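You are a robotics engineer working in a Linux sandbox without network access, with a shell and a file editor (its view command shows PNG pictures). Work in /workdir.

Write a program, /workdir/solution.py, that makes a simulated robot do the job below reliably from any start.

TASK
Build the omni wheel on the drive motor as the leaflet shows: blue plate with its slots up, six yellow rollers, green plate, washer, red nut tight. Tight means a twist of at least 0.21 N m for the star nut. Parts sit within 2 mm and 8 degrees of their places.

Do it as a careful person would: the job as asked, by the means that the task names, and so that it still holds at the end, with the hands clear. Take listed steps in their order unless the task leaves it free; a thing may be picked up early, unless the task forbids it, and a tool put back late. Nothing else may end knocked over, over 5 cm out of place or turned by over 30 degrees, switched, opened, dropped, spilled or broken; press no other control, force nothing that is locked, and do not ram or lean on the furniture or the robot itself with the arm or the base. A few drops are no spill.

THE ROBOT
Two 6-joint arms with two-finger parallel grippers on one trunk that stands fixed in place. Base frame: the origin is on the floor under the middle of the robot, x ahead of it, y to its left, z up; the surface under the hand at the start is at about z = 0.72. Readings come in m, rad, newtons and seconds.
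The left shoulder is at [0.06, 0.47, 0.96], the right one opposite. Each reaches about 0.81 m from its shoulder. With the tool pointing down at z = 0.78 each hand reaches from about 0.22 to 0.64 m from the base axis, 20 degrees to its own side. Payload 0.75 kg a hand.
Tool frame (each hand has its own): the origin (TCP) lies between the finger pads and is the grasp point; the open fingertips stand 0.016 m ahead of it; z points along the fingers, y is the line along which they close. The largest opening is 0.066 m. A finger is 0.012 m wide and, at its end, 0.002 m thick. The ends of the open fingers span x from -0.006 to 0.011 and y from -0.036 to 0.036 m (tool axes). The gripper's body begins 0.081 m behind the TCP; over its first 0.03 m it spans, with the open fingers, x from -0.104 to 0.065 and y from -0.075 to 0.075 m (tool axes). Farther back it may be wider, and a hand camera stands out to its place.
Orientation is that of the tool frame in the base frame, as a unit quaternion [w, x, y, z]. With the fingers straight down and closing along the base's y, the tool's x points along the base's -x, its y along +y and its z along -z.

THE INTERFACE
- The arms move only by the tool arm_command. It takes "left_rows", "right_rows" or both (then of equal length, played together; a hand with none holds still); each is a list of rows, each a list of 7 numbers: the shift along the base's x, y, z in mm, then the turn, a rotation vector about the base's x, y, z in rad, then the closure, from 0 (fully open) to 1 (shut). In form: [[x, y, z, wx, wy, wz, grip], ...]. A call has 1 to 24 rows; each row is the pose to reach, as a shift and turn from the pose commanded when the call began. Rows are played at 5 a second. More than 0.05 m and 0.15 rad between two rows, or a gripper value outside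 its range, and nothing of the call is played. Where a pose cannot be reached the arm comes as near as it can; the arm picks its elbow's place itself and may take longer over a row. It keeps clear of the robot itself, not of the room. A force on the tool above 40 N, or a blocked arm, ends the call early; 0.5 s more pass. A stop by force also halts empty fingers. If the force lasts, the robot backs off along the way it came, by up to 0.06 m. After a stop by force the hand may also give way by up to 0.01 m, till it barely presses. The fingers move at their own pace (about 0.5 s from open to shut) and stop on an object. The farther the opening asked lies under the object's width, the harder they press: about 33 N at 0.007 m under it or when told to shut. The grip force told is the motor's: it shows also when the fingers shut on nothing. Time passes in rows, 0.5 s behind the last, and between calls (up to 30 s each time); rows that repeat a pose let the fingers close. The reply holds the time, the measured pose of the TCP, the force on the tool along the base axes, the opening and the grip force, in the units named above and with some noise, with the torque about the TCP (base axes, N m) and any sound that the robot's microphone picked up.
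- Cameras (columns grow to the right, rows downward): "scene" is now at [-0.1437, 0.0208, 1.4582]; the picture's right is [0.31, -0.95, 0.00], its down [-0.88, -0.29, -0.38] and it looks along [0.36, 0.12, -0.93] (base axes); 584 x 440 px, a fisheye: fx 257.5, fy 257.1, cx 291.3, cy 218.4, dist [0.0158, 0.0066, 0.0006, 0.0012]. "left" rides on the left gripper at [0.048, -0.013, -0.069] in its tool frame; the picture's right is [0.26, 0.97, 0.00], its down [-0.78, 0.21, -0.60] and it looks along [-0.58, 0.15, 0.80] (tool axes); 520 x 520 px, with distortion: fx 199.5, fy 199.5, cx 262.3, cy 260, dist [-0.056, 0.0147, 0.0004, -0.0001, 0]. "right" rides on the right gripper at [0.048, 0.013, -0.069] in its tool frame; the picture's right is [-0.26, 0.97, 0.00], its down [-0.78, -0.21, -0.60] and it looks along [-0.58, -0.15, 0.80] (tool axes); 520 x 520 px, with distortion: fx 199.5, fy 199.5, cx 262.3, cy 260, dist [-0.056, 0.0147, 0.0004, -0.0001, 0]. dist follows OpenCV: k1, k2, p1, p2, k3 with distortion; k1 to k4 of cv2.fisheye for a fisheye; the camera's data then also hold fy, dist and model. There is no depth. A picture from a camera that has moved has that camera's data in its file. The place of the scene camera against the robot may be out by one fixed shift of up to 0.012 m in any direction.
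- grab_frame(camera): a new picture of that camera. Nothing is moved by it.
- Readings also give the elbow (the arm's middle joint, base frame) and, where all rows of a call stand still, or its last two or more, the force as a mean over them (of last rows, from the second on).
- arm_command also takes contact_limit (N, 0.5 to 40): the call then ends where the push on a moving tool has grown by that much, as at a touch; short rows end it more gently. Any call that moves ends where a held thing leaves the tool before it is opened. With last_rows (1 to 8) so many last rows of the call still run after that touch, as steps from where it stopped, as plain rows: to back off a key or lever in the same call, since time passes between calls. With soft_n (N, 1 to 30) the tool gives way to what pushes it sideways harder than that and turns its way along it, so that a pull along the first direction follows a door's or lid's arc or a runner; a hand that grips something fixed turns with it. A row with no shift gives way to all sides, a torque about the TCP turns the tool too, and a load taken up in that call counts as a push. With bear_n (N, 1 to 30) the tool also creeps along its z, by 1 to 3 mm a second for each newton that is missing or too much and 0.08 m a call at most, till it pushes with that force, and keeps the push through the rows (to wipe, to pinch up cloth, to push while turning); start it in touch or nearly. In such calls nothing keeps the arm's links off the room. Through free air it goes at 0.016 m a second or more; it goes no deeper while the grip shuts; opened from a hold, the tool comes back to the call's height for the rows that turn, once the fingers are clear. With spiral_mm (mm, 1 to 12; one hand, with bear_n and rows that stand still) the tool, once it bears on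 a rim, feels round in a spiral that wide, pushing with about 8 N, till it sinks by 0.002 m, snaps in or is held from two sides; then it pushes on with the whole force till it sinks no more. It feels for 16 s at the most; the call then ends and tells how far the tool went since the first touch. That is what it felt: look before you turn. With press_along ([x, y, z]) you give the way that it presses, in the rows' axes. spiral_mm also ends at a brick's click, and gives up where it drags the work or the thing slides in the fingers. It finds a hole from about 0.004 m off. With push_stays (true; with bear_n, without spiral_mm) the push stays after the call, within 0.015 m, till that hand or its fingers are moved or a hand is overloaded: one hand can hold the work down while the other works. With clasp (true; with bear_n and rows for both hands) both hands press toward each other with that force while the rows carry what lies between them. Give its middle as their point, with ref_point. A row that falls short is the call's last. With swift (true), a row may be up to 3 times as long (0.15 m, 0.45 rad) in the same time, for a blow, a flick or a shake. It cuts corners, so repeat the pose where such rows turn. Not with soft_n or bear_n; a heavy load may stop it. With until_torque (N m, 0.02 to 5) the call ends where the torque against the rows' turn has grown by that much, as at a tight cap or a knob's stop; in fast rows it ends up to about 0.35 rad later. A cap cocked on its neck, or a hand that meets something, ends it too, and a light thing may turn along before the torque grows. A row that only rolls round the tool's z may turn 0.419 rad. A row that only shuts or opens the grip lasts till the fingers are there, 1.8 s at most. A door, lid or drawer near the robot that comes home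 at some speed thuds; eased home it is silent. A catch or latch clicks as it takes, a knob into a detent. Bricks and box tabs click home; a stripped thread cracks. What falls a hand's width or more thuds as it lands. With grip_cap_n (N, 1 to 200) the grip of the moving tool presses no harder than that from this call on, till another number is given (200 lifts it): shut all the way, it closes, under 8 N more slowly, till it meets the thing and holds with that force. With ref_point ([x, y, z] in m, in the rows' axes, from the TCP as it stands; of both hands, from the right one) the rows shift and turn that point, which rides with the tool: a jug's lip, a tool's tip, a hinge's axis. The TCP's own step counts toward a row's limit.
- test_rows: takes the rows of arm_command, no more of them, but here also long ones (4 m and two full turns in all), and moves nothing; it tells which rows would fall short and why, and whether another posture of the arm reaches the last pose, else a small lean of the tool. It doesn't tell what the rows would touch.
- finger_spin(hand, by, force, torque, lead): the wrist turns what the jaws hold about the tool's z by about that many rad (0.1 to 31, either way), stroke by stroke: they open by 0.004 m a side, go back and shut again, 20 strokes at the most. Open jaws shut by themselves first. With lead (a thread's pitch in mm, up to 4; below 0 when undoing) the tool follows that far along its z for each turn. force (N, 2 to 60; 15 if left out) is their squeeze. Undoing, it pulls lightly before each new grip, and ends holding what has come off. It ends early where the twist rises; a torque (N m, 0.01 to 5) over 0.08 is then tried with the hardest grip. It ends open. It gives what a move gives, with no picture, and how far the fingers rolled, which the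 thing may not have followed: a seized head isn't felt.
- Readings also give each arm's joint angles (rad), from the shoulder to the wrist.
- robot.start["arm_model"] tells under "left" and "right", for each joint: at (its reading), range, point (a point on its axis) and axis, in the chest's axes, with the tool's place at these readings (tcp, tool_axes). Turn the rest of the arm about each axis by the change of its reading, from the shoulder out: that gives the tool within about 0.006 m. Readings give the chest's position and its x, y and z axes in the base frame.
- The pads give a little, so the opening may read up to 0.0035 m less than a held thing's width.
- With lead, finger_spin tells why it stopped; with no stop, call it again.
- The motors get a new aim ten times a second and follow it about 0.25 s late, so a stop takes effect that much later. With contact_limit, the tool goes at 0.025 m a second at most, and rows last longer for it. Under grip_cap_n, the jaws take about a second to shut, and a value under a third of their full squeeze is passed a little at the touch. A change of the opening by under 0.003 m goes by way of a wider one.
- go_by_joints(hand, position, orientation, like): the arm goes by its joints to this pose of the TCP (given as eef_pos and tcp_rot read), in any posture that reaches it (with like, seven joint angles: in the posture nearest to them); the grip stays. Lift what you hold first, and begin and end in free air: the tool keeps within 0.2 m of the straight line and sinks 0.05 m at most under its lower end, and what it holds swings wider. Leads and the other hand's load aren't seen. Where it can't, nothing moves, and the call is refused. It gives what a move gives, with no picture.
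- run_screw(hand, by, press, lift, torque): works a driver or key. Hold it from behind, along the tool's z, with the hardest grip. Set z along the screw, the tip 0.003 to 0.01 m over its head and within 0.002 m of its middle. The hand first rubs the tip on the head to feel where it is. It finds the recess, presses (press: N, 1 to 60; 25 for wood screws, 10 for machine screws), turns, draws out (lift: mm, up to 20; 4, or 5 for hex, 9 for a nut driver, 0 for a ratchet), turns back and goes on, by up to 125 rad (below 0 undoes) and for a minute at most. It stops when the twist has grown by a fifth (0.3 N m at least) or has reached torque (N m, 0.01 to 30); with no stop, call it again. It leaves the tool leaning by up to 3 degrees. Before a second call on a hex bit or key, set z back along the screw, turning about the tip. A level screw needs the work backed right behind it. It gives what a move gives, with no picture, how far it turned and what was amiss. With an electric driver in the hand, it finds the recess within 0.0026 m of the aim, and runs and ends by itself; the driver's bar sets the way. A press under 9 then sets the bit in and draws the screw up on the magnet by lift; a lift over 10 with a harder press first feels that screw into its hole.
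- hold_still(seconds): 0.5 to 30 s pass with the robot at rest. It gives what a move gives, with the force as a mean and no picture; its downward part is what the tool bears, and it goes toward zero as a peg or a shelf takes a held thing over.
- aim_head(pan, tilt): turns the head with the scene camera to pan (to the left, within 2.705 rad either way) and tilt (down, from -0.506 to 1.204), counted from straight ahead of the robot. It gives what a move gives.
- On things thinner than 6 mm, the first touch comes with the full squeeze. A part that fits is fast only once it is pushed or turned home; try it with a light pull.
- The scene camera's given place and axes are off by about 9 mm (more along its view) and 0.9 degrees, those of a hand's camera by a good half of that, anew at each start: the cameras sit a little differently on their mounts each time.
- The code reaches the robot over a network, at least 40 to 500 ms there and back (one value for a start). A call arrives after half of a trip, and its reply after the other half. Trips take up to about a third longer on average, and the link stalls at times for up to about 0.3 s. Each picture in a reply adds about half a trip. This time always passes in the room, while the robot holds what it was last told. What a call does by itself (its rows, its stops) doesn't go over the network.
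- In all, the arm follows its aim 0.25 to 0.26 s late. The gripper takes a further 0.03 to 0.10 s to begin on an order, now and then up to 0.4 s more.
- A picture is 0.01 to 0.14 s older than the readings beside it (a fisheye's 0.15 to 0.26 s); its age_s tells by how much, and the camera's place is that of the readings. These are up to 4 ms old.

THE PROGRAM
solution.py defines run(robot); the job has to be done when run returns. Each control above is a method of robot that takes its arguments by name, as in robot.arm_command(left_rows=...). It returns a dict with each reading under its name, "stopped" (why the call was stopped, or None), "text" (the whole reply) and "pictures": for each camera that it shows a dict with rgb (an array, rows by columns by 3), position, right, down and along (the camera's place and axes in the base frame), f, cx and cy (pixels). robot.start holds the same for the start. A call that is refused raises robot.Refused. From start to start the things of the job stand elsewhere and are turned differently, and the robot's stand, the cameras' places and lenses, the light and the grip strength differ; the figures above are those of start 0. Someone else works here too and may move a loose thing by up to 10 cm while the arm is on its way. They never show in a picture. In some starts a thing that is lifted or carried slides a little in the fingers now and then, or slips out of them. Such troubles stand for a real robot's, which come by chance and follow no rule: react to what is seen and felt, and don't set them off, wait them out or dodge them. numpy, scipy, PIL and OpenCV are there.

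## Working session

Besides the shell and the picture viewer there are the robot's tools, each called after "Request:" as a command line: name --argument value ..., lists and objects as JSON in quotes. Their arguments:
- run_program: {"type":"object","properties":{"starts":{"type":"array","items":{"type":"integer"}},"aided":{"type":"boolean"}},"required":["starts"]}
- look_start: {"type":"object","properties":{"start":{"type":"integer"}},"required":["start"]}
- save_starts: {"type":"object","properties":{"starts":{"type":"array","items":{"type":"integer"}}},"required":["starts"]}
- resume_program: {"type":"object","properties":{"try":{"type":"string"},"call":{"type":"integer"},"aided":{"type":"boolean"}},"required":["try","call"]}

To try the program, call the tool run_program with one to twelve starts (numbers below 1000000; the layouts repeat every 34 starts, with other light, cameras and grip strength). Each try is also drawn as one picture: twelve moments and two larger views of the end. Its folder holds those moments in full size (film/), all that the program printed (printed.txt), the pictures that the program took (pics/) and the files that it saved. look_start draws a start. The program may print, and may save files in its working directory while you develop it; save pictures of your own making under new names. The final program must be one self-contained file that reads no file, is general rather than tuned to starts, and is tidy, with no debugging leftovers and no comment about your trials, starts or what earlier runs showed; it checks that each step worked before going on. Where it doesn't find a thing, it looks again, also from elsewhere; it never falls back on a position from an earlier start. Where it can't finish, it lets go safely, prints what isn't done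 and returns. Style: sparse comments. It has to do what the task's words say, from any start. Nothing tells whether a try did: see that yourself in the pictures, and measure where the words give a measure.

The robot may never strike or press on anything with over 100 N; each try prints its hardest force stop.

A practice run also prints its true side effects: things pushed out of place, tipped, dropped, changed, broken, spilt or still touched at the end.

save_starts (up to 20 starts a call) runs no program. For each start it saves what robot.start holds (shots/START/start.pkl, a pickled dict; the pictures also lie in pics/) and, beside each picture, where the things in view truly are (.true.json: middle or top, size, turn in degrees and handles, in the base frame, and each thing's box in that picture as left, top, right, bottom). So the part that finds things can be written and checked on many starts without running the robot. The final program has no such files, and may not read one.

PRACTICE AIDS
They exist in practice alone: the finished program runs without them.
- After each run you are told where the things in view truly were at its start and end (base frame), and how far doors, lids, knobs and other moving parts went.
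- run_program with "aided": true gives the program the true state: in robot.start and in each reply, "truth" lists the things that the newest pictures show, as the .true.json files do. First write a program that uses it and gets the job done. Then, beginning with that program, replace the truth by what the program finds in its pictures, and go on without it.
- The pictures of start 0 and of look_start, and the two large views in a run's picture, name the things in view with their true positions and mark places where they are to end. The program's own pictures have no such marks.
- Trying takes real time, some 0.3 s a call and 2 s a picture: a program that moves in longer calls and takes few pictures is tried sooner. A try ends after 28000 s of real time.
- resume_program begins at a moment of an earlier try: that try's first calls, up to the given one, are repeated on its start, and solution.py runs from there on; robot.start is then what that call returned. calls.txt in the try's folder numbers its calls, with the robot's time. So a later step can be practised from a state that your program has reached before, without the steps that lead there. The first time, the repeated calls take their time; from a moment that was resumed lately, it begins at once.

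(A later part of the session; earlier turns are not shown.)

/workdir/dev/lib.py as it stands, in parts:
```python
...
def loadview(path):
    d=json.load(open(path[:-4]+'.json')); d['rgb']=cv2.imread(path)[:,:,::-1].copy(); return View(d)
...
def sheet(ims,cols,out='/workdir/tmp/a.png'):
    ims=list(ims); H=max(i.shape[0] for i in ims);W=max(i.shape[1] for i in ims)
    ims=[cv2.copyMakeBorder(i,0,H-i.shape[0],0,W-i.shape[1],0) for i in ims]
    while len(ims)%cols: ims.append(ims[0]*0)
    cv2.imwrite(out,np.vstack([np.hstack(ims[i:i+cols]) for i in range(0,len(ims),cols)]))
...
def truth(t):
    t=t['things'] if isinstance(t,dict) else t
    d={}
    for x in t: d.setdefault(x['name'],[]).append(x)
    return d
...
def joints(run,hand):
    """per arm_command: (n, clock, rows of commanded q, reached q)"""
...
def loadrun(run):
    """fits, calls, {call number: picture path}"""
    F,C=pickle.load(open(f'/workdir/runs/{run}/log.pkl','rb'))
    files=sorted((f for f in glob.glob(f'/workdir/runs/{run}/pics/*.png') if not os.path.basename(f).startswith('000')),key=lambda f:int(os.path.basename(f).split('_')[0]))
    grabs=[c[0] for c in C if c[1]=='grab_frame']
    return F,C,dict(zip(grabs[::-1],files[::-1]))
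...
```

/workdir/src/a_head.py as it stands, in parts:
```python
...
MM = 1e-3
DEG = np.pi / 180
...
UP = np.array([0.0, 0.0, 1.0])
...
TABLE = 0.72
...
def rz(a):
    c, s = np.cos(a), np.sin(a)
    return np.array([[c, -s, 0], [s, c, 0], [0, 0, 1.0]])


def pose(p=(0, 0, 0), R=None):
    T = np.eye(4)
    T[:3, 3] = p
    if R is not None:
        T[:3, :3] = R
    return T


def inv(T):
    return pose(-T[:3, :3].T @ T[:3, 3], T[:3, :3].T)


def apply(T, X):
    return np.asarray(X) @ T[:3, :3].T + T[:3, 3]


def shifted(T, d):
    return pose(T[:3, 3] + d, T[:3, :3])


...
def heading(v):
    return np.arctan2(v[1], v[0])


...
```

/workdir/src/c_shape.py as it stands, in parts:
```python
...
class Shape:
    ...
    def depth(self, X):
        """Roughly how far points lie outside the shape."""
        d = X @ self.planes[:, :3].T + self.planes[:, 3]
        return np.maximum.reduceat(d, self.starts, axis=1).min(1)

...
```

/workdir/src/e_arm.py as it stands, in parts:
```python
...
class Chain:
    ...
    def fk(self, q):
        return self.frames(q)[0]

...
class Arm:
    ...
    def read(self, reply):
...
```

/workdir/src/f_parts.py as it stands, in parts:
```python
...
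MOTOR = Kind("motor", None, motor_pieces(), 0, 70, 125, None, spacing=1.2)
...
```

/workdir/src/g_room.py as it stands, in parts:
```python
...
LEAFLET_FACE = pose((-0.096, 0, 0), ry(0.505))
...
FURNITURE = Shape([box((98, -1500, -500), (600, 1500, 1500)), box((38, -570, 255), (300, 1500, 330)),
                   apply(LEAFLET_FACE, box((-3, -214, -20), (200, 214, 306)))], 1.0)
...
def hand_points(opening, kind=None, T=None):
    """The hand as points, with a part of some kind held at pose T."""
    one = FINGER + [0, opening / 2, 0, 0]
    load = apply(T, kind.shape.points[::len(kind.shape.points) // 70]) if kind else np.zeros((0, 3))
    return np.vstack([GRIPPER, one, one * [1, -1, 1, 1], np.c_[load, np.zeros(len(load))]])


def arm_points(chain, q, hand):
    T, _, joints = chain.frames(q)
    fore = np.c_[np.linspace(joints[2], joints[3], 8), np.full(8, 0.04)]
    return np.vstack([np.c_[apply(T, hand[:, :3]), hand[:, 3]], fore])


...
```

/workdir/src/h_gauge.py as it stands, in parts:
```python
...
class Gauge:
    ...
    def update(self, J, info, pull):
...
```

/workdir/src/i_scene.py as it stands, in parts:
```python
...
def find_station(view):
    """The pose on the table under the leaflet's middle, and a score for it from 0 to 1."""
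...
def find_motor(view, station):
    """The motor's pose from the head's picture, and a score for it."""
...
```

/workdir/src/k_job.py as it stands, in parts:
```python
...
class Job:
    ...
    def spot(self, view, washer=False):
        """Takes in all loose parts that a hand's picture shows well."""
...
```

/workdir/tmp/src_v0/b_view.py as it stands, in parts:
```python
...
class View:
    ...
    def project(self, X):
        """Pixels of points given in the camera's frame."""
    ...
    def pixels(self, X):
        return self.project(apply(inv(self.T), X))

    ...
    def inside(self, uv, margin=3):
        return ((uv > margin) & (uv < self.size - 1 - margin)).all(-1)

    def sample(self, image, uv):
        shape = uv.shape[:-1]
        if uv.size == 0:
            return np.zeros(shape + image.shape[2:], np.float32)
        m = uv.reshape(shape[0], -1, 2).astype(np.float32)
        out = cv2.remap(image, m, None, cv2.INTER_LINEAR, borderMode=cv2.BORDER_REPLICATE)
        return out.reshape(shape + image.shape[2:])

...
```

View /workdir/tmp/a.png

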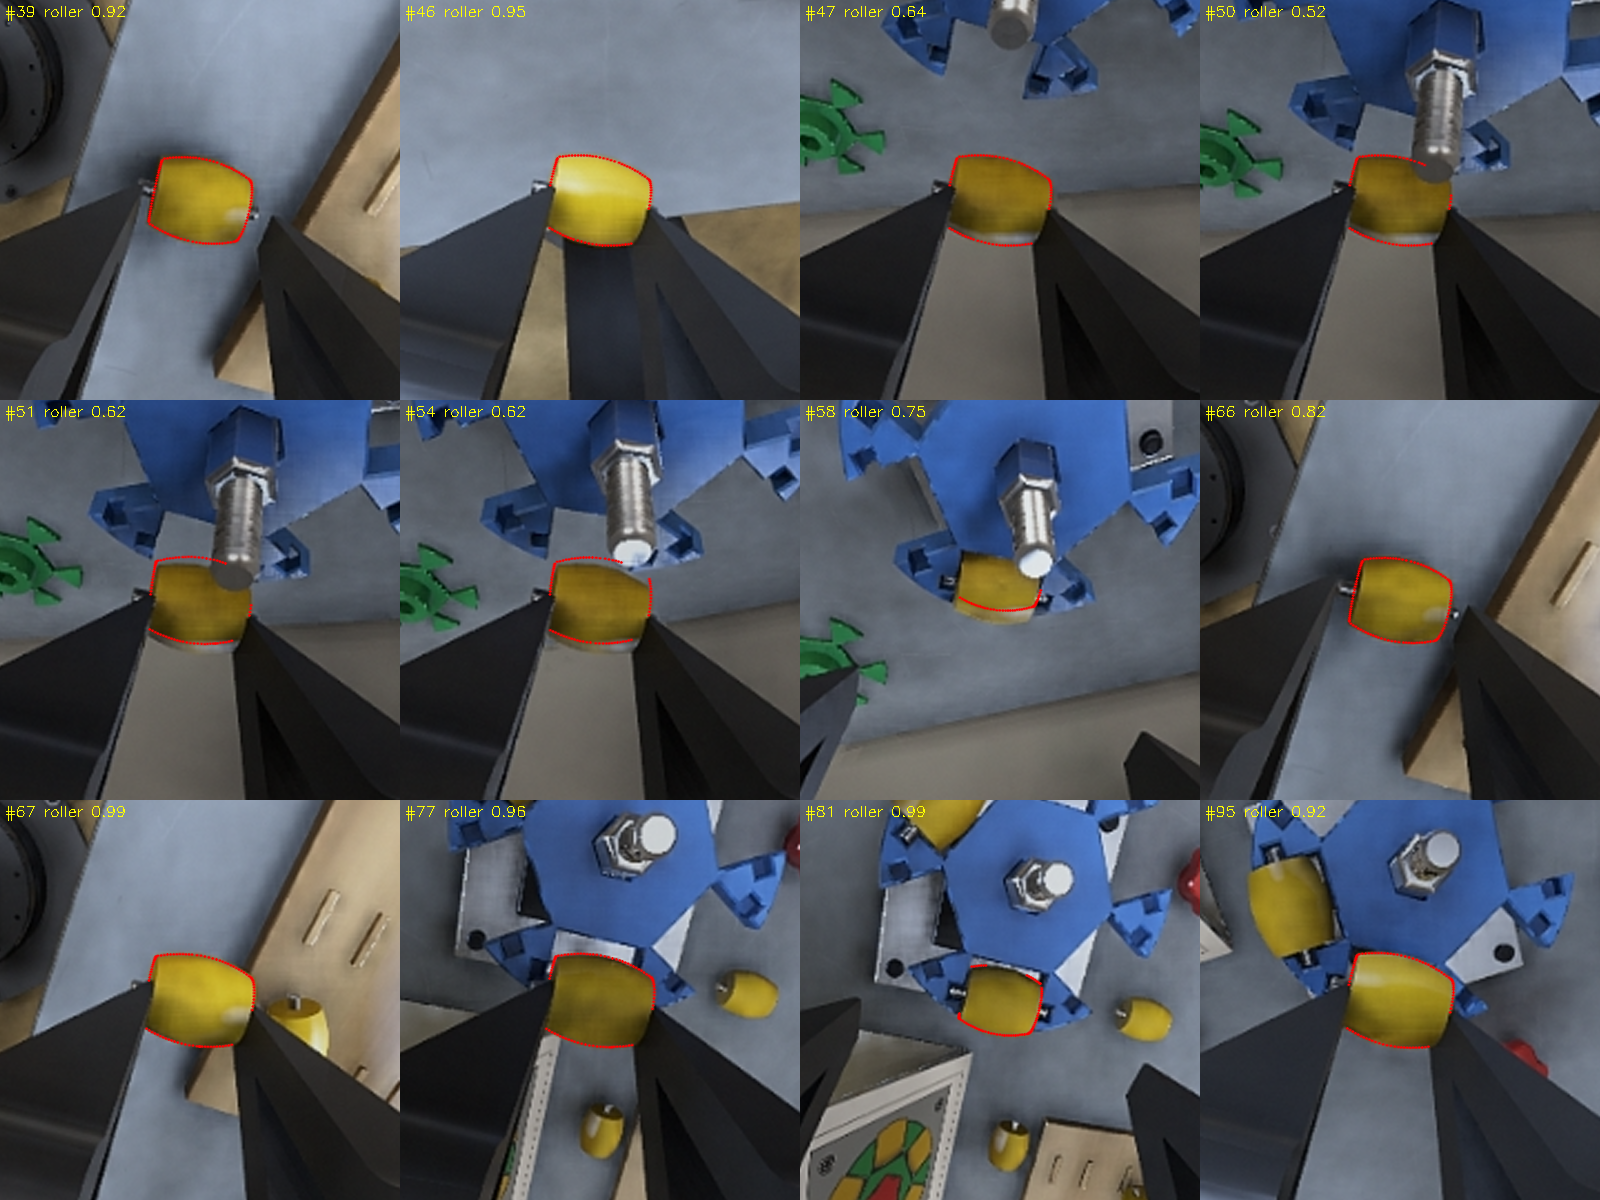

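```bash
cd /workdir
cat > tmp/v.py <<'E'
exec(open('dev/lib.py').read())
for s in (0,6,22,29):
    F,C,P=loadrun(f'016_start{s}'); last={}
    for n,name,k,r in C:
        if name!='grab_frame' or not r.get('truth'): continue
        T=truth(r['truth'])
        for nm in ('wheel leaflet','star nut','cover plate','plate holder','roller holder','thick washer'):
            if nm in T:
                c=np.array(T[nm][0]['centre'])
                if nm in last and np.linalg.norm(c-last[nm][1])>0.0025: print(s,nm,last[nm][0],n,last[nm][1],c)
                last[nm]=(n,c)
    print(s,T['wheel roller'][0] if 'wheel roller' in T else '')
E
python3 tmp/v.py
```

```text
0 {'name': 'wheel roller', 'centre': [0.278, 0.31, 0.73], 'size': [0.031, 0.021, 0.021], 'yaw': -59.0, 'tilt': 0, 'foot_top_z': [0.72, 0.741]}
6 wheel leaflet 191 193 [0.531 0.357 0.853] [0.537 0.348 0.853]
6 wheel leaflet 232 234 [0.537 0.348 0.853] [0.541 0.34  0.853]
6 {'name': 'wheel roller', 'centre': [0.42, 0.081, 0.807], 'size': [0.031, 0.021, 0.021], 'yaw': 62.0, 'tilt': 15, 'foot_top_z': [0.794, 0.82]}
22 star nut 223 227 [0.357 0.019 0.732] [ 0.286 -0.024  0.732]
22 {'name': 'wheel roller', 'centre': [0.421, 0.082, 0.807], 'size': [0.031, 0.021, 0.021], 'yaw': -120.0, 'tilt': 15, 'foot_top_z': [0.794, 0.82]}
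29 plate holder 48 54 [ 0.397 -0.234  0.731] [ 0.395 -0.236  0.731]
29 {'name': 'wheel roller', 'centre': [0.36, -0.002, 0.73], 'size': [0.031, 0.021, 0.021], 'yaw': 56.0, 'tilt': 0, 'foot_top_z': [0.72, 0.741]}
```

```bash
cd /workdir && awk '$1>=186 && $1<=194' runs/016_start6/log.txt | grep -v "fit#" | cut -c1-200; cat > tmp/v.py <<'E'
exec(open('dev/lib.py').read())
F,C,P=loadrun('016_start6')
for n,name,k,r in C:
    if 188<=n<=194 or 230<=n<=234: print(n,name,r.get('left_eef_pos'),r.get('left_tcp_rot'),r.get('right_eef_pos'),len(k.get('left_rows',[])),len(k.get('right_rows',[])))
sheet([cv2.imread(P[n]) for n in (189,191,193,232,234) if n in P],3)
E
python3 tmp/v.py
```

```text
 186   320   follow l err [1.1, 0.2, 2.7, -0.1, -0.5, -0.0] half [6.3, 10.4, 6.8, 4.3, 2.8, 3.9] bend 1.24
 188   326   follow l err [-2.8, 2.5, 0.2, -0.2, -0.1, 0.1] half [6.1, 10.7, 7.2, 4.4, 3.3, 4.2] bend 2.22
 190   331   follow l err [2.0, 0.4, 0.2, 0.1, 0.4, 0.1] half [6.0, 9.0, 6.6, 4.4, 3.8, 4.2] bend 2.02
 191   331 leads {'blue plate': [[0.518, 0.063, 0.728]], 'roller': [[0.515, 0.112, 0.735], [0.376, 0.134, 0.735], [0.278, 0.23, 0.735], [0.472, 0.049, 0.735], [0.477, 0.09, 0.735], [0.262, 0.316, 0.73
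 192   336   follow l err [-2.4, -3.0, 3.6, 0.4, -0.0, -0.8] half [5.8, 9.4, 5.7, 4.5, 3.8, 4.1] bend 1.55
 194   340   follow l err [-0.4, -0.6, -2.2, -0.3, 0.3, 0.1] half [3.6, 11.0, 5.9, 4.5, 3.8, 4.2] bend 1.35
188 arm_command [0.2659, 0.3196, 0.8554] [0.01, 0.335, 0.942, 0.011] [0.2679, -0.471, 0.9997] 11 0
189 grab_frame None None None 0 0
190 arm_command [0.272, 0.4704, 1.0002] [-0.003, -0.001, 1.0, 0.001] [0.2679, -0.471, 0.9997] 9 0
191 grab_frame None None None 0 0
192 arm_command [0.4697, 0.1417, 0.8448] [0.24, 0.344, 0.905, -0.069] [0.2679, -0.471, 0.9997] 16 0
193 grab_frame None None None 0 0
194 arm_command [0.3805, 0.1336, 0.8529] [0.009, 0.41, 0.912, 0.011] [0.2679, -0.471, 0.9997] 8 0
230 hold_still [0.471, 0.5235, 0.889] [0.13, -0.047, 0.99, 0.021] [0.2693, -0.4697, 1.0019] 0 0
231 arm_command [0.2743, 0.4687, 0.9986] [0.006, -0.002, 1.0, -0.004] [0.2693, -0.4697, 1.0019] 9 0
232 grab_frame None None None 0 0
233 arm_command [0.4768, 0.1443, 0.8431] [0.247, 0.34, 0.905, -0.069] [0.2692, -0.4698, 1.0019] 16 0
234 grab_frame None None None 0 0
```

View /workdir/tmp/a.png

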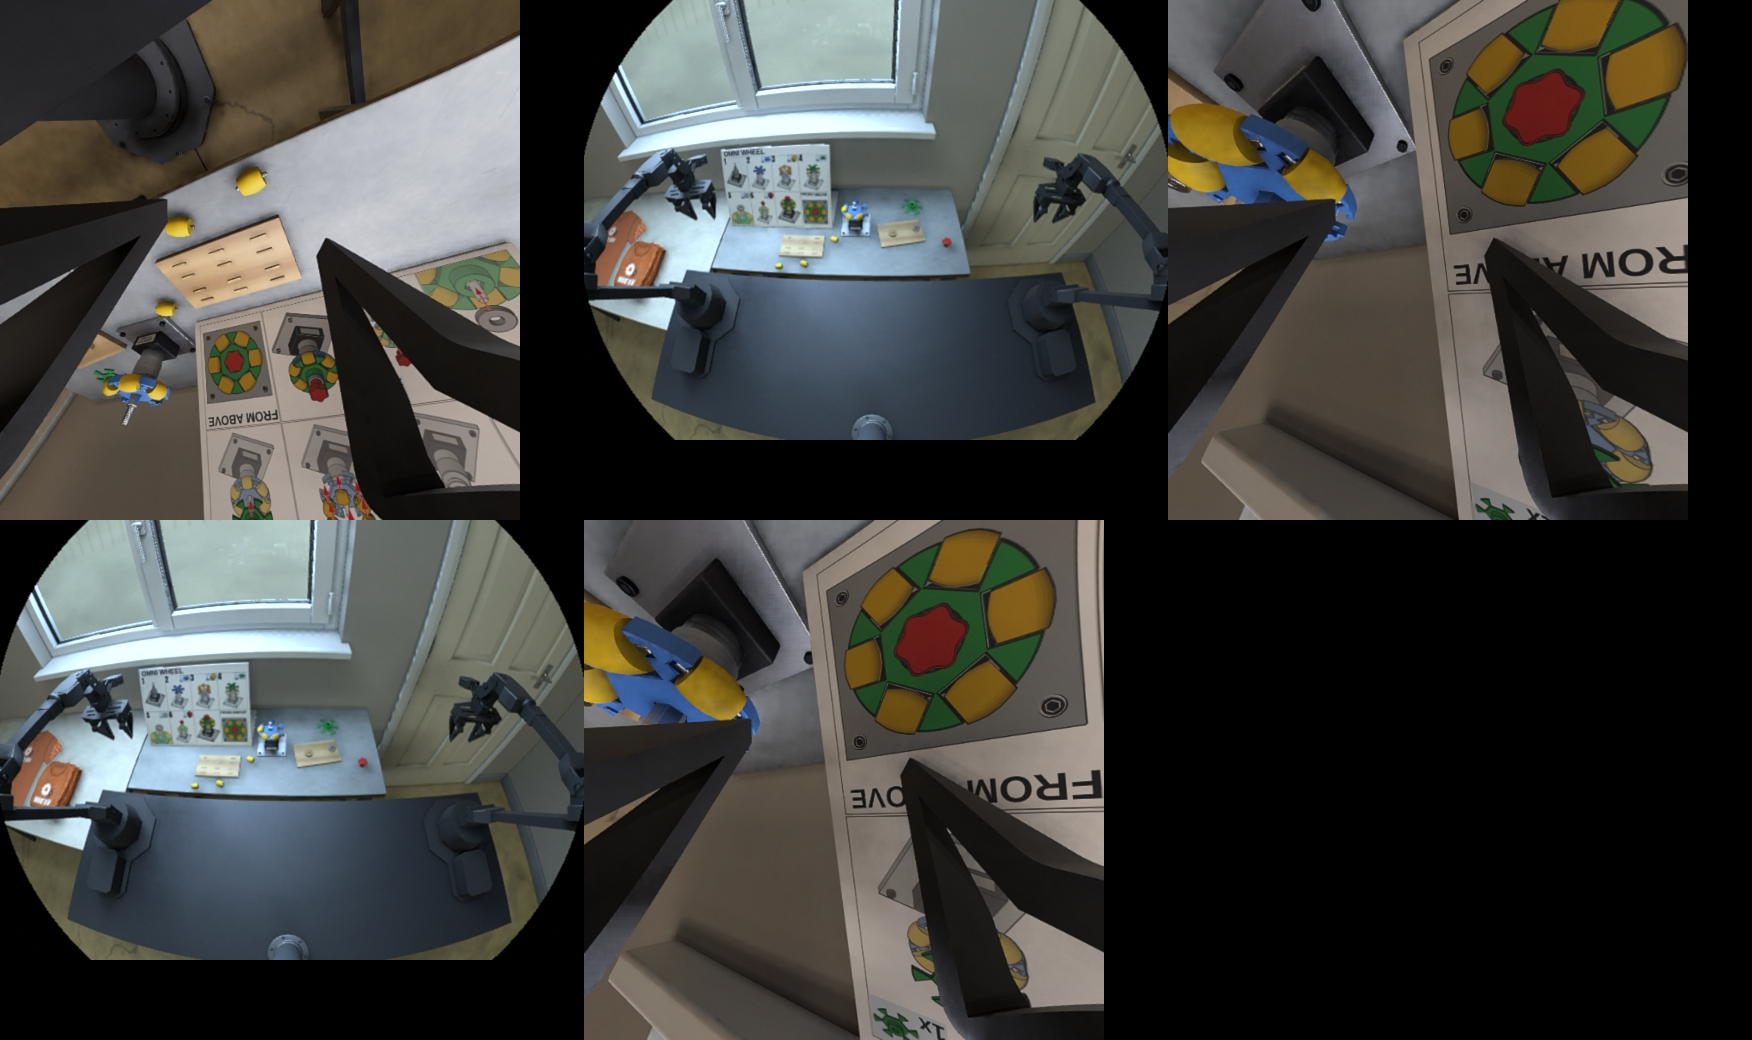

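```bash
cd /workdir && cat > tmp/v.py <<'E'
exec(open('dev/lib.py').read())
import io
def loadck(run,n):
    import __main__
    d={k:v for k,v in globals().items() if isinstance(v,(Kind,Shape)) or (isinstance(v,type) and v.__module__==Job.__module__)}
    for k,v in list(d.items()):
        if isinstance(v,Kind): d.update({f'{k}.{i}':g for i,g in enumerate(v.grips)})
    class U(pickle.Unpickler):
        def persistent_load(s,n): return None if n=='robot' else d[n]
    return U(open(f'/workdir/runs/{run}/ck{n}.pkl','rb')).load()
job=loadck('016_start6',175)[0]
print(job.station[:3,3],heading(job.station[:3,0])/DEG, job.motor.T[:3,3])
a,out=joints('016_start6','left'); arm=job.arms[0]
S=pose([0.531,0.358,0.72],rz(-2*DEG))
for n,c,Q,q,rows,rep in out:
    if n in(192,):
        for x in list(Q)+[q]:
            P=arm_points(arm.true,x,hand_points(0.066)); d=FURNITURE.depth(apply(inv(job.station),P[:,:3]))-P[:,3]; d2=FURNITURE.depth(apply(inv(S),P[:,:3]+[.005,.0035,0]))-P[:,3]
            i=d2.argmin(); print(arm.true.fk(x)[:3,3],round(d.min()*1e3),round(d2.min()*1e3),i,apply(inv(arm.true.fk(x)),P[i,:3]),apply(inv(S),P[i,:3]))
E
python3 tmp/v.py; sed -n '/^import io/,/return U/p' tmp/v.py >> dev/lib.py
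```

```text
[0.5412 0.359  0.72  ] 2.3658475684398703 [0.4449 0.062  0.718 ]
[0.2735 0.4637 1.0041] 188 181 58 [-0.098 -0.016 -0.096] [-0.1628  0.0879  0.3807]
[0.3003 0.4518 0.9988] 165 158 62 [-0.098  0.016 -0.096] [-0.14    0.1037  0.3784]
[0.3262 0.4372 0.9923] 143 135 62 [-0.098  0.016 -0.096] [-0.1168  0.0851  0.3758]
[0.3511 0.4198 0.9848] 123 113 62 [-0.098  0.016 -0.096] [-0.0951  0.0641  0.3718]
[0.3744 0.3998 0.976 ] 105 93 62 [-0.098  0.016 -0.096] [-0.0752  0.0408  0.3665]
[0.396  0.3773 0.9662] 89 75 62 [-0.098  0.016 -0.096] [-0.0572  0.0155  0.3599]
[0.4154 0.3526 0.9552] 76 60 62 [-0.098  0.016 -0.096] [-0.0416 -0.0117  0.352 ]
[0.4325 0.3258 0.9431] 65 47 62 [-0.098  0.016 -0.096] [-0.0284 -0.0406  0.3427]
[0.4469 0.2972 0.93  ] 57 36 62 [-0.098  0.016 -0.096] [-0.0181 -0.0707  0.3323]
[0.4584 0.2672 0.9158] 52 29 62 [-0.098  0.016 -0.096] [-0.0106 -0.102   0.3205]
[0.4669 0.2359 0.9007] 41 22 79 [-0.0012  0.0346  0.0162] [-0.0371 -0.0971  0.1662]
[0.4721 0.2039 0.8845] 29 7 79 [-0.0012  0.0346  0.0162] [-0.0288 -0.1305  0.1505]
[0.474  0.1713 0.8675] 19 -6 79 [-0.0012  0.0346  0.0162] [-0.0239 -0.1646  0.1339]
[0.4724 0.1386 0.8497] 11 -15 79 [-0.0012  0.0346  0.0162] [-0.0226 -0.1991  0.1165]
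[0.4724 0.1386 0.8497] 11 -15 79 [-0.0012  0.0346  0.0162] [-0.0226 -0.1991  0.1165]
[0.4724 0.1386 0.8497] 11 -15 79 [-0.0012  0.0346  0.0162] [-0.0226 -0.1991  0.1165]
[0.4673 0.1444 0.8434] 13 -13 79 [-0.0012  0.0346  0.0162] [-0.0283 -0.1932  0.11  ]
```

```bash
cd /workdir && cat > tmp/v.py <<'E'
exec(open('dev/lib.py').read())
for s in range(34):
    T={}
    for f in glob.glob(f'shots/{s}/pics/*.true.json')+glob.glob(f'shots/{s}/*.true.json'):
        for k,v in truth(json.load(open(f))).items():
            if len(v)>len(T.get(k,[])): T[k]=v
    g=lambda n:(T[n][0]['centre'][:2],T[n][0]['yaw']) if n in T else None
    print(s,g('wheel leaflet'),g('roller holder'),g('plate holder'),g('cover plate'),g('star nut'),len(T.get('wheel roller',[])),[k for k in T if k not in('wheel leaflet','roller holder','plate holder','cover plate','star nut','wheel roller','thick washer','slotted plate')])
E
python3 tmp/v.py; ls shots/0 shots/0/pics; cat shots/0/pics/*scene*.true.json | head -c 600
```

```text
0 ([0.543, 0.301], -90.0) ([0.355, 0.2], -90.0) ([0.397, -0.167], -81.0) ([0.558, -0.148], 31.0) ([0.355, -0.014], 143.0) 6 []
1 ([0.588, 0.308], -93.0) ([0.405, 0.2], -90.0) ([0.482, -0.147], -85.0) ([0.611, -0.207], -79.0) ([0.388, -0.199], 152.0) 6 []
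2 ([0.541, 0.355], -90.0) ([0.355, 0.25], -90.0) ([0.35, -0.123], -83.0) ([0.478, -0.158], -73.0) ([0.608, -0.035], -98.0) 5 []
3 ([0.535, 0.558], -92.0) ([0.355, 0.45], -90.0) ([0.384, 0.044], -102.0) ([0.561, 0.138], -68.0) ([0.365, 0.187], 157.0) 4 []
4 ([0.491, 0.155], -90.0) ([0.297, 0.05], -83.0) ([0.316, -0.278], -96.0) ([0.499, -0.44], 71.0) ([0.421, -0.349], 172.0) 6 []
5 ([0.591, 0.308], -89.0) ([0.405, 0.2], -90.0) ([0.415, -0.18], -111.0) ([0.597, -0.193], 73.0) ([0.602, -0.02], -172.0) 6 []
6 ([0.531, 0.358], -92.0) ([0.355, 0.25], -90.0) ([0.415, -0.095], -81.0) ([0.543, -0.146], -3.0) ([0.367, -0.254], -50.0) 6 []
7 ([0.541, 0.255], -90.0) ([0.355, 0.15], -90.0) ([0.347, -0.194], -95.0) ([0.501, -0.385], 63.0) ([0.311, -0.338], -5.0) 5 []
8 ([0.59, 0.219], -90.0) ([0.4, 0.108], -95.0) ([0.41, -0.277], -96.0) ([0.633, -0.206], 2.0) ([0.513, -0.288], 89.0) 5 []
9 None ([0.355, 0.35], -90.0) ([0.435, -0.02], -86.0) ([0.554, -0.115], 85.0) ([0.325, 0.1], 18.0) 6 []
10 ([0.541, 0.255], -90.0) ([0.383, 0.14], -91.0) ([0.411, -0.213], -77.0) ([0.561, -0.302], -148.0) ([0.584, -0.187], -79.0) 6 []
11 ([0.539, 0.253], -92.0) ([0.315, 0.17], -89.0) ([0.371, -0.19], -91.0) ([0.542, -0.242], 171.0) ([0.299, -0.043], -118.0) 6 []
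12 ([0.523, 0.24], -93.0) ([0.355, 0.15], -90.0) ([0.389, -0.224], -104.0) ([0.562, -0.333], 90.0) ([0.48, -0.379], 87.0) 6 []
13 ([0.591, 0.155], -90.0) ([0.405, 0.05], -90.0) ([0.417, -0.284], -87.0) ([0.533, -0.33], -2.0) ([0.386, -0.415], -101.0) 6 []
14 ([0.529, 0.244], -90.0) ([0.355, 0.15], -90.0) ([0.377, -0.2], -87.0) ([0.392, -0.358], 135.0) ([0.507, -0.276], -74.0) 6 []
15 ([0.522, 0.147], -92.0) ([0.355, 0.05], -90.0) ([0.383, -0.321], -63.0) ([0.593, -0.243], 61.0) ([0.523, -0.417], 83.0) 6 []
16 ([0.591, 0.155], -90.0) ([0.405, 0.05], -90.0) ([0.407, -0.314], -103.0) ([0.636, -0.21], -92.0) ([0.523, -0.304], 154.0) 6 []
17 ([0.535, 0.166], -89.0) ([0.339, 0.022], -101.0) ([0.367, -0.308], -74.0) ([0.57, -0.362], 106.0) ([0.481, -0.465], 125.0) 4 []
18 ([0.54, 0.305], -90.0) ([0.355, 0.2], -90.0) ([0.379, -0.138], -100.0) ([0.535, -0.115], 129.0) ([0.531, -0.26], -68.0) 6 []
19 ([0.631, 0.194], -93.0) ([0.453, 0.12], -89.0) ([0.499, -0.24], -98.0) ([0.639, -0.195], -123.0) ([0.677, -0.33], 162.0) 6 []
20 ([0.578, 0.308], -93.0) ([0.404, 0.239], -85.0) ([0.422, -0.195], -83.0) ([0.56, -0.184], 122.0) ([0.364, -0.038], 66.0) 6 []
21 ([0.542, 0.253], -92.0) ([0.355, 0.15], -90.0) ([0.456, -0.256], -55.0) ([0.357, 0.004], 163.0) ([0.573, 0.0], 80.0) 6 []
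22 ([0.546, 0.353], -91.0) ([0.355, 0.25], -90.0) ([0.381, -0.134], -84.0) ([0.527, -0.063], -58.0) ([0.357, 0.019], 0.0) 6 []
23 ([0.531, 0.362], -87.0) ([0.355, 0.25], -90.0) ([0.363, -0.14], -75.0) ([0.503, -0.076], -139.0) ([0.352, 0.083], -4.0) 6 []
24 ([0.585, 0.343], -90.0) ([0.405, 0.25], -90.0) ([0.438, -0.078], -102.0) ([0.597, -0.118], 179.0) ([0.605, -0.225], 49.0) 6 []
25 ([0.541, 0.246], -88.0) ([0.355, 0.15], -90.0) ([0.428, -0.19], -105.0) ([0.356, -0.349], -129.0) ([0.572, -0.184], -20.0) 6 []
26 ([0.524, 0.459], -88.0) ([0.355, 0.35], -90.0) ([0.379, -0.048], -68.0) ([0.544, 0.049], -143.0) ([0.339, 0.221], 0.0) 6 []
27 ([0.591, 0.255], -90.0) ([0.405, 0.15], -90.0) ([0.379, -0.186], -94.0) ([0.526, -0.186], -10.0) ([0.621, -0.133], 143.0) 6 []
28 ([0.541, 0.255], -90.0) ([0.355, 0.15], -90.0) ([0.345, -0.236], -89.0) ([0.534, -0.193], -172.0) ([0.472, -0.363], -121.0) 5 []
29 ([0.541, 0.205], -89.0) ([0.362, 0.121], -89.0) ([0.397, -0.234], -86.0) ([0.551, -0.227], -93.0) ([0.348, -0.421], -164.0) 6 []
30 None ([0.355, 0.35], -90.0) ([0.412, -0.06], -107.0) ([0.593, -0.003], 51.0) ([0.58, -0.128], -144.0) 6 []
31 ([0.541, 0.255], -90.0) ([0.355, 0.15], -90.0) ([0.362, -0.175], -70.0) ([0.544, -0.203], -98.0) ([0.566, -0.346], 82.0) 6 []
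32 ([0.54, 0.204], -92.0) ([0.373, 0.107], -94.0) ([0.472, -0.255], -77.0) ([0.489, -0.416], -140.0) ([0.591, -0.371], -157.0) 6 []
33 ([0.541, 0.155], -90.0) ([0.343, 0.048], -92.0) ([0.414, -0.341], -92.0) ([0.339, -0.158], -139.0) ([0.32, -0.32], 69.0) 5 []
shots/0:
pics
start.pkl

shots/0/pics:
000_left.json
000_left.png
000_left.true.json
000_right.json
000_right.png
000_right.true.json
000_scene.json
000_scene.png
000_scene.true.json
{"time_s": 0.0, "things": [{"name": "slotted plate", "centre": [0.392, -0.138, 0.742], "size": [0.082, 0.085, 0.01], "yaw": -71.0, "tilt": 0, "foot_top_z": [0.737, 0.747], "box": [374, 158, 397, 182]}, {"name": "wheel roller", "centre": [0.278, 0.31, 0.73], "size": [0.031, 0.021, 0.021], "yaw": -59.0, "tilt": 0, "foot_top_z": [0.72, 0.741]}, {"name": "wheel roller", "centre": [0.281, 0.178, 0.73], "size": [0.031, 0.021, 0.021], "yaw": 8.0, "tilt": 0, "foot_top_z": [0.72, 0.741], "box": [283, 166, 289, 175]}, {"name": "wheel roller", "centre": [0.286, 0.049, 0.73], "size": [0.031, 0.021, 0.021]
```

```bash
cd /workdir && cat > tmp/v.py <<'E'
exec(open('dev/lib.py').read())
ims=[]
def line(im,v,a,b,col):
    X=apply(inv(v.T),np.linspace(a,b,400)); X=X[X[:,2]>0.03]; X=X[np.hypot(X[:,0],X[:,1])/X[:,2]<2.2]
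    for p in v.project(X)[::2]:
        if v.inside(p): cv2.circle(im,(int(p[0]*8),int(p[1]*8)),5,col,-1,cv2.LINE_AA,3)
for s in (0,6,22,29):
    run=f'016_start{s}'; F,C,P=loadrun(run); ck=sorted(int(f.split('ck')[-1][:-4]) for f in glob.glob(f'runs/{run}/ck*.pkl'))
    job=loadck(run,ck[3])[0]; M=job.motor.T; print(s,M[:3,3],heading(M[:3,0])/DEG)
    views=[f for f in F if f['name']=='motor'][:6]
    for f in (views[2],views[3],views[5]):
        v=loadview(P[f['n']]); v.T=M@inv(f['T']); im=v.rgb.astype(np.uint8)[:,:,::-1].copy(); S=M@pose((0.091,0.29,0))
        g=lambda *p:apply(S,np.array(p)*MM)
        line(im,v,g(105,-670,0),g(105,250,0),(0,0,255)); line(im,v,g(-310,-670,0),g(-310,250,0),(0,0,255)); line(im,v,g(-310,-670,0),g(105,-670,0),(0,0,255))
        for z in (280,310): line(im,v,g(50,-540,z),g(50,900,z),(0,255,0))
        line(im,v,g(105,-540,280),g(105,900,280),(255,0,255))
        ims.append(im)
sheet(ims,4)
E
python3 tmp/v.py
```

```text
0 [0.4482 0.0117 0.7192] -0.6738894784320848
6 [0.4452 0.0618 0.7179] 0.06108545255616491
22 [0.4485 0.0621 0.718 ] -0.5210557011623275
29 [ 0.4471 -0.0869  0.7174] -0.3217829316852231
```

View /workdir/tmp/a.png

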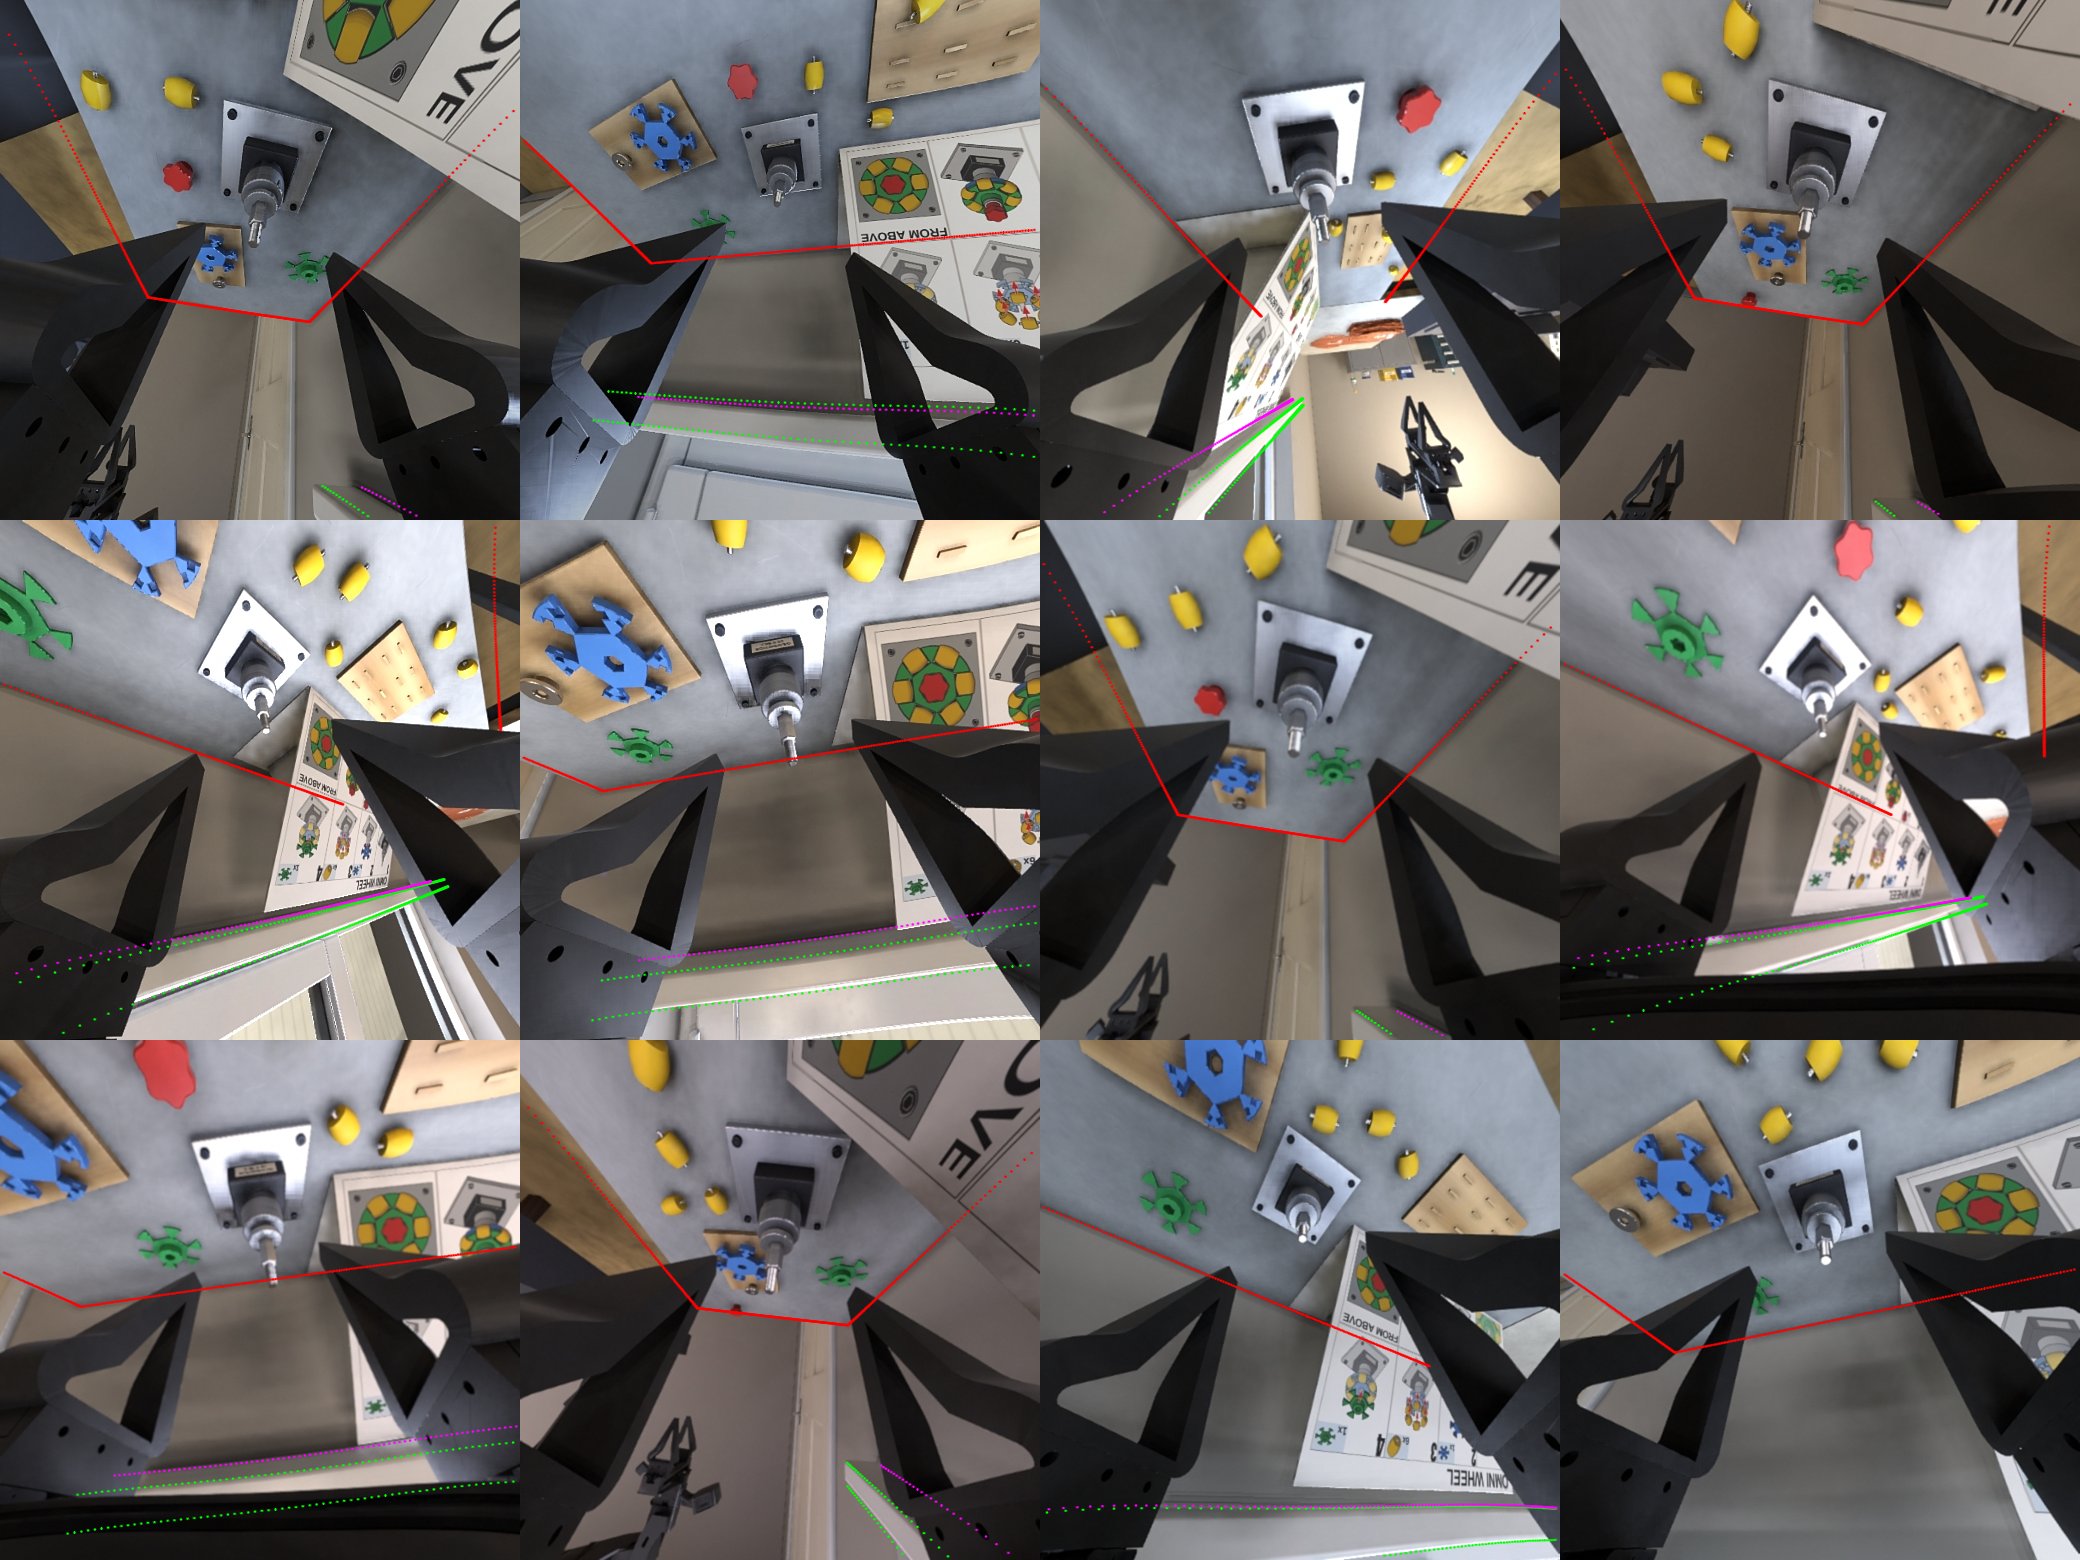

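```bash
cd /workdir
cat > tmp/v.py <<'E'
exec(open('dev/lib.py').read())
def place_leaflet(views, T):
    """Shifts and turns the leaflet on the table till its edges lie on those in the pictures."""
    s=np.linspace(0.02,0.98,30)[:,None]
    corners=np.array([(0,-210,300),(0,-210,0),(0,210,0),(0,210,300)])*MM
    rim=np.vstack([a+s*(b-a) for a,b in zip(corners,corners[1:])])
    out=np.repeat([[0,-1,0],[0,0,-1],[0,1,0]],len(s),0)
    for step,count in ((3*MM,8),(1*MM,3)):
        X=apply(LEAFLET_FACE,rim+out*np.array([-1.5,-0.5,0.5,1.5])[:,None,None]*max(step,2*MM)*1.2)
        best=(-1,None)
        shifts=np.c_[np.mgrid[-count:count+1,-count:count+1].reshape(2,-1).T*step,np.zeros((2*count+1)**2)]
        for a in np.arange(-count,count+1)*step/0.21:
            turned=T@pose(R=rz(a)); score=0
            for view in views:
                P=apply(inv(view.T),apply(turned,X)[None]+shifts[:,None,None])
                uv=view.project(P)
                c=np.log(view.sample(view.rgb,uv)+20)
                seen=(view.inside(uv)&(P[...,2]>0.03)&(c.mean(-1)>np.log(60))).all(1)
                across=np.linalg.norm(c[:,0]+c[:,1]-c[:,2]-c[:,3],axis=-1)/2-np.linalg.norm(c[:,0]-c[:,1],axis=-1)
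                score=score+(np.clip(across,0,0.2)*seen).sum(1)
            best=max(best,(score.max(),shifted(turned,shifts[score.argmax()])),key=lambda b:b[0])
        T=best[1]
    return T,best[0]
for run in ['016_start0','016_start6','016_start22','016_start29','013_start0','013_start18','013_start31','015_start10']:
    F,C,P=loadrun(run); ck=sorted(int(f.split('ck')[-1][:-4]) for f in glob.glob(f'runs/{run}/ck*.pkl'))
    tr=[truth(r['truth'])['wheel leaflet'][0] for n,nm,k,r in C if nm=='grab_frame' and r.get('truth') and 'wheel leaflet' in truth(r['truth'])][0]
    fs=[f for f in F if f['name']=='motor' and f['share']>0.66 and f['n']<26]
    s=int(run.split('start')[1]); Y={0:.015,6:.065,22:.065,29:-.085,18:.015,31:-.035,10:-.035}[s]
    M=pose((0.45,Y,0.72)); V=[]
    for f in fs:
        v=loadview(P[f['n']]); v.T=M@inv(f['T']); V.append(v)
    t=time.time(); T,sc=place_leaflet(V,M@pose((0.087,0.288,0)))
    print(run,len(V),((T[:2,3]-tr['centre'][:2])*1e3).round(1),round(heading(T[:3,0])/DEG-90-tr['yaw'],1),round(sc,1),round(time.time()-t,1))
E
python3 tmp/v.py
```

```text
016_start0 6 [4. 1.] -0.8 38.4 4.9
016_start6 6 [2. 2.] 0.1 34.9 4.0
016_start22 6 [4. 1.] -0.1 40.0 3.7
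016_start29 6 [ 4. -0.] -1.3 33.5 4.9
013_start0 3 [3. 1.] -0.5 22.5 2.8
013_start18 3 [1. 1.] -0.3 23.8 2.5
013_start31 3 [2. 2.] -0.5 21.1 2.5
015_start10 6 [ 0. -1.] -0.8 43.6 4.7
```

```bash
cd /workdir && cat > tmp/v.py <<'E'
exec(open('dev/lib.py').read())
ims=[]
for run in ['016_start0','016_start6','016_start22','016_start29','013_start18','013_start31','015_start10']:
    F,C,P=loadrun(run)
    s=int(run.split('start')[1]); Y={0:.015,6:.065,22:.065,29:-.085,18:.015,31:-.035,10:-.035}[s]
    n=[n for n,nm,k,r in C if nm=='grab_frame' and k['camera']=='scene'][0]
    view=loadview(P[n]); station,score=find_station(view); sh=(TABLE-station[2,3])*UP; view.T=shifted(view.T,sh); M,_=find_motor(view,shifted(station,sh))
    room=pose(M[:3,3]); print(run,(M[:2,3]-(0.45,Y))*1e3,heading(M[:3,0])/DEG,sh*1e3)
    x, y = np.meshgrid(np.arange(-0.205, 0.19, 0.004), np.arange(-0.38, 0.54, 0.004))
    X = apply(room, np.dstack([x, y, 0 * x]))
    rgb=view.sample(view.rgb, view.pixels(X))
    c = np.log(rgb + 15)
    c -= np.median(c, (0, 1))
    bare = (np.ptp(c, axis=-1) < 0.17) & (np.abs(c.mean(-1)) < 0.6)
    ims.append(cv2.resize(np.hstack([rgb[...,::-1],rgb[...,::-1]*bare[...,None]]).astype(np.uint8),None,fx=2,fy=2))
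sheet(ims,4)
E
python3 tmp/v.py
```

```text
016_start0 [15.0124  3.2486] -0.2328271981321939 [-0.     -0.     -8.2921]
016_start6 [0.7813 6.8763] 2.3658475684398694 [-0.     -0.     -2.8635]
016_start22 [-7.8544 -8.8553] -1.0550374447471191 [-0.     -0.     -0.0888]
016_start29 [-28.0902   6.6757] 4.910556812476856 [-0.     -0.     -0.6012]
013_start18 [1.0311 3.3602] -5.594004523090473 [0.     0.     0.3326]
013_start31 [-0.2641 12.049 ] -5.210910683746809 [ -0.      -0.     -16.6902]
015_start10 [-18.0124  12.3356] -0.21135108183617013 [ -0.      -0.     -10.0708]
```

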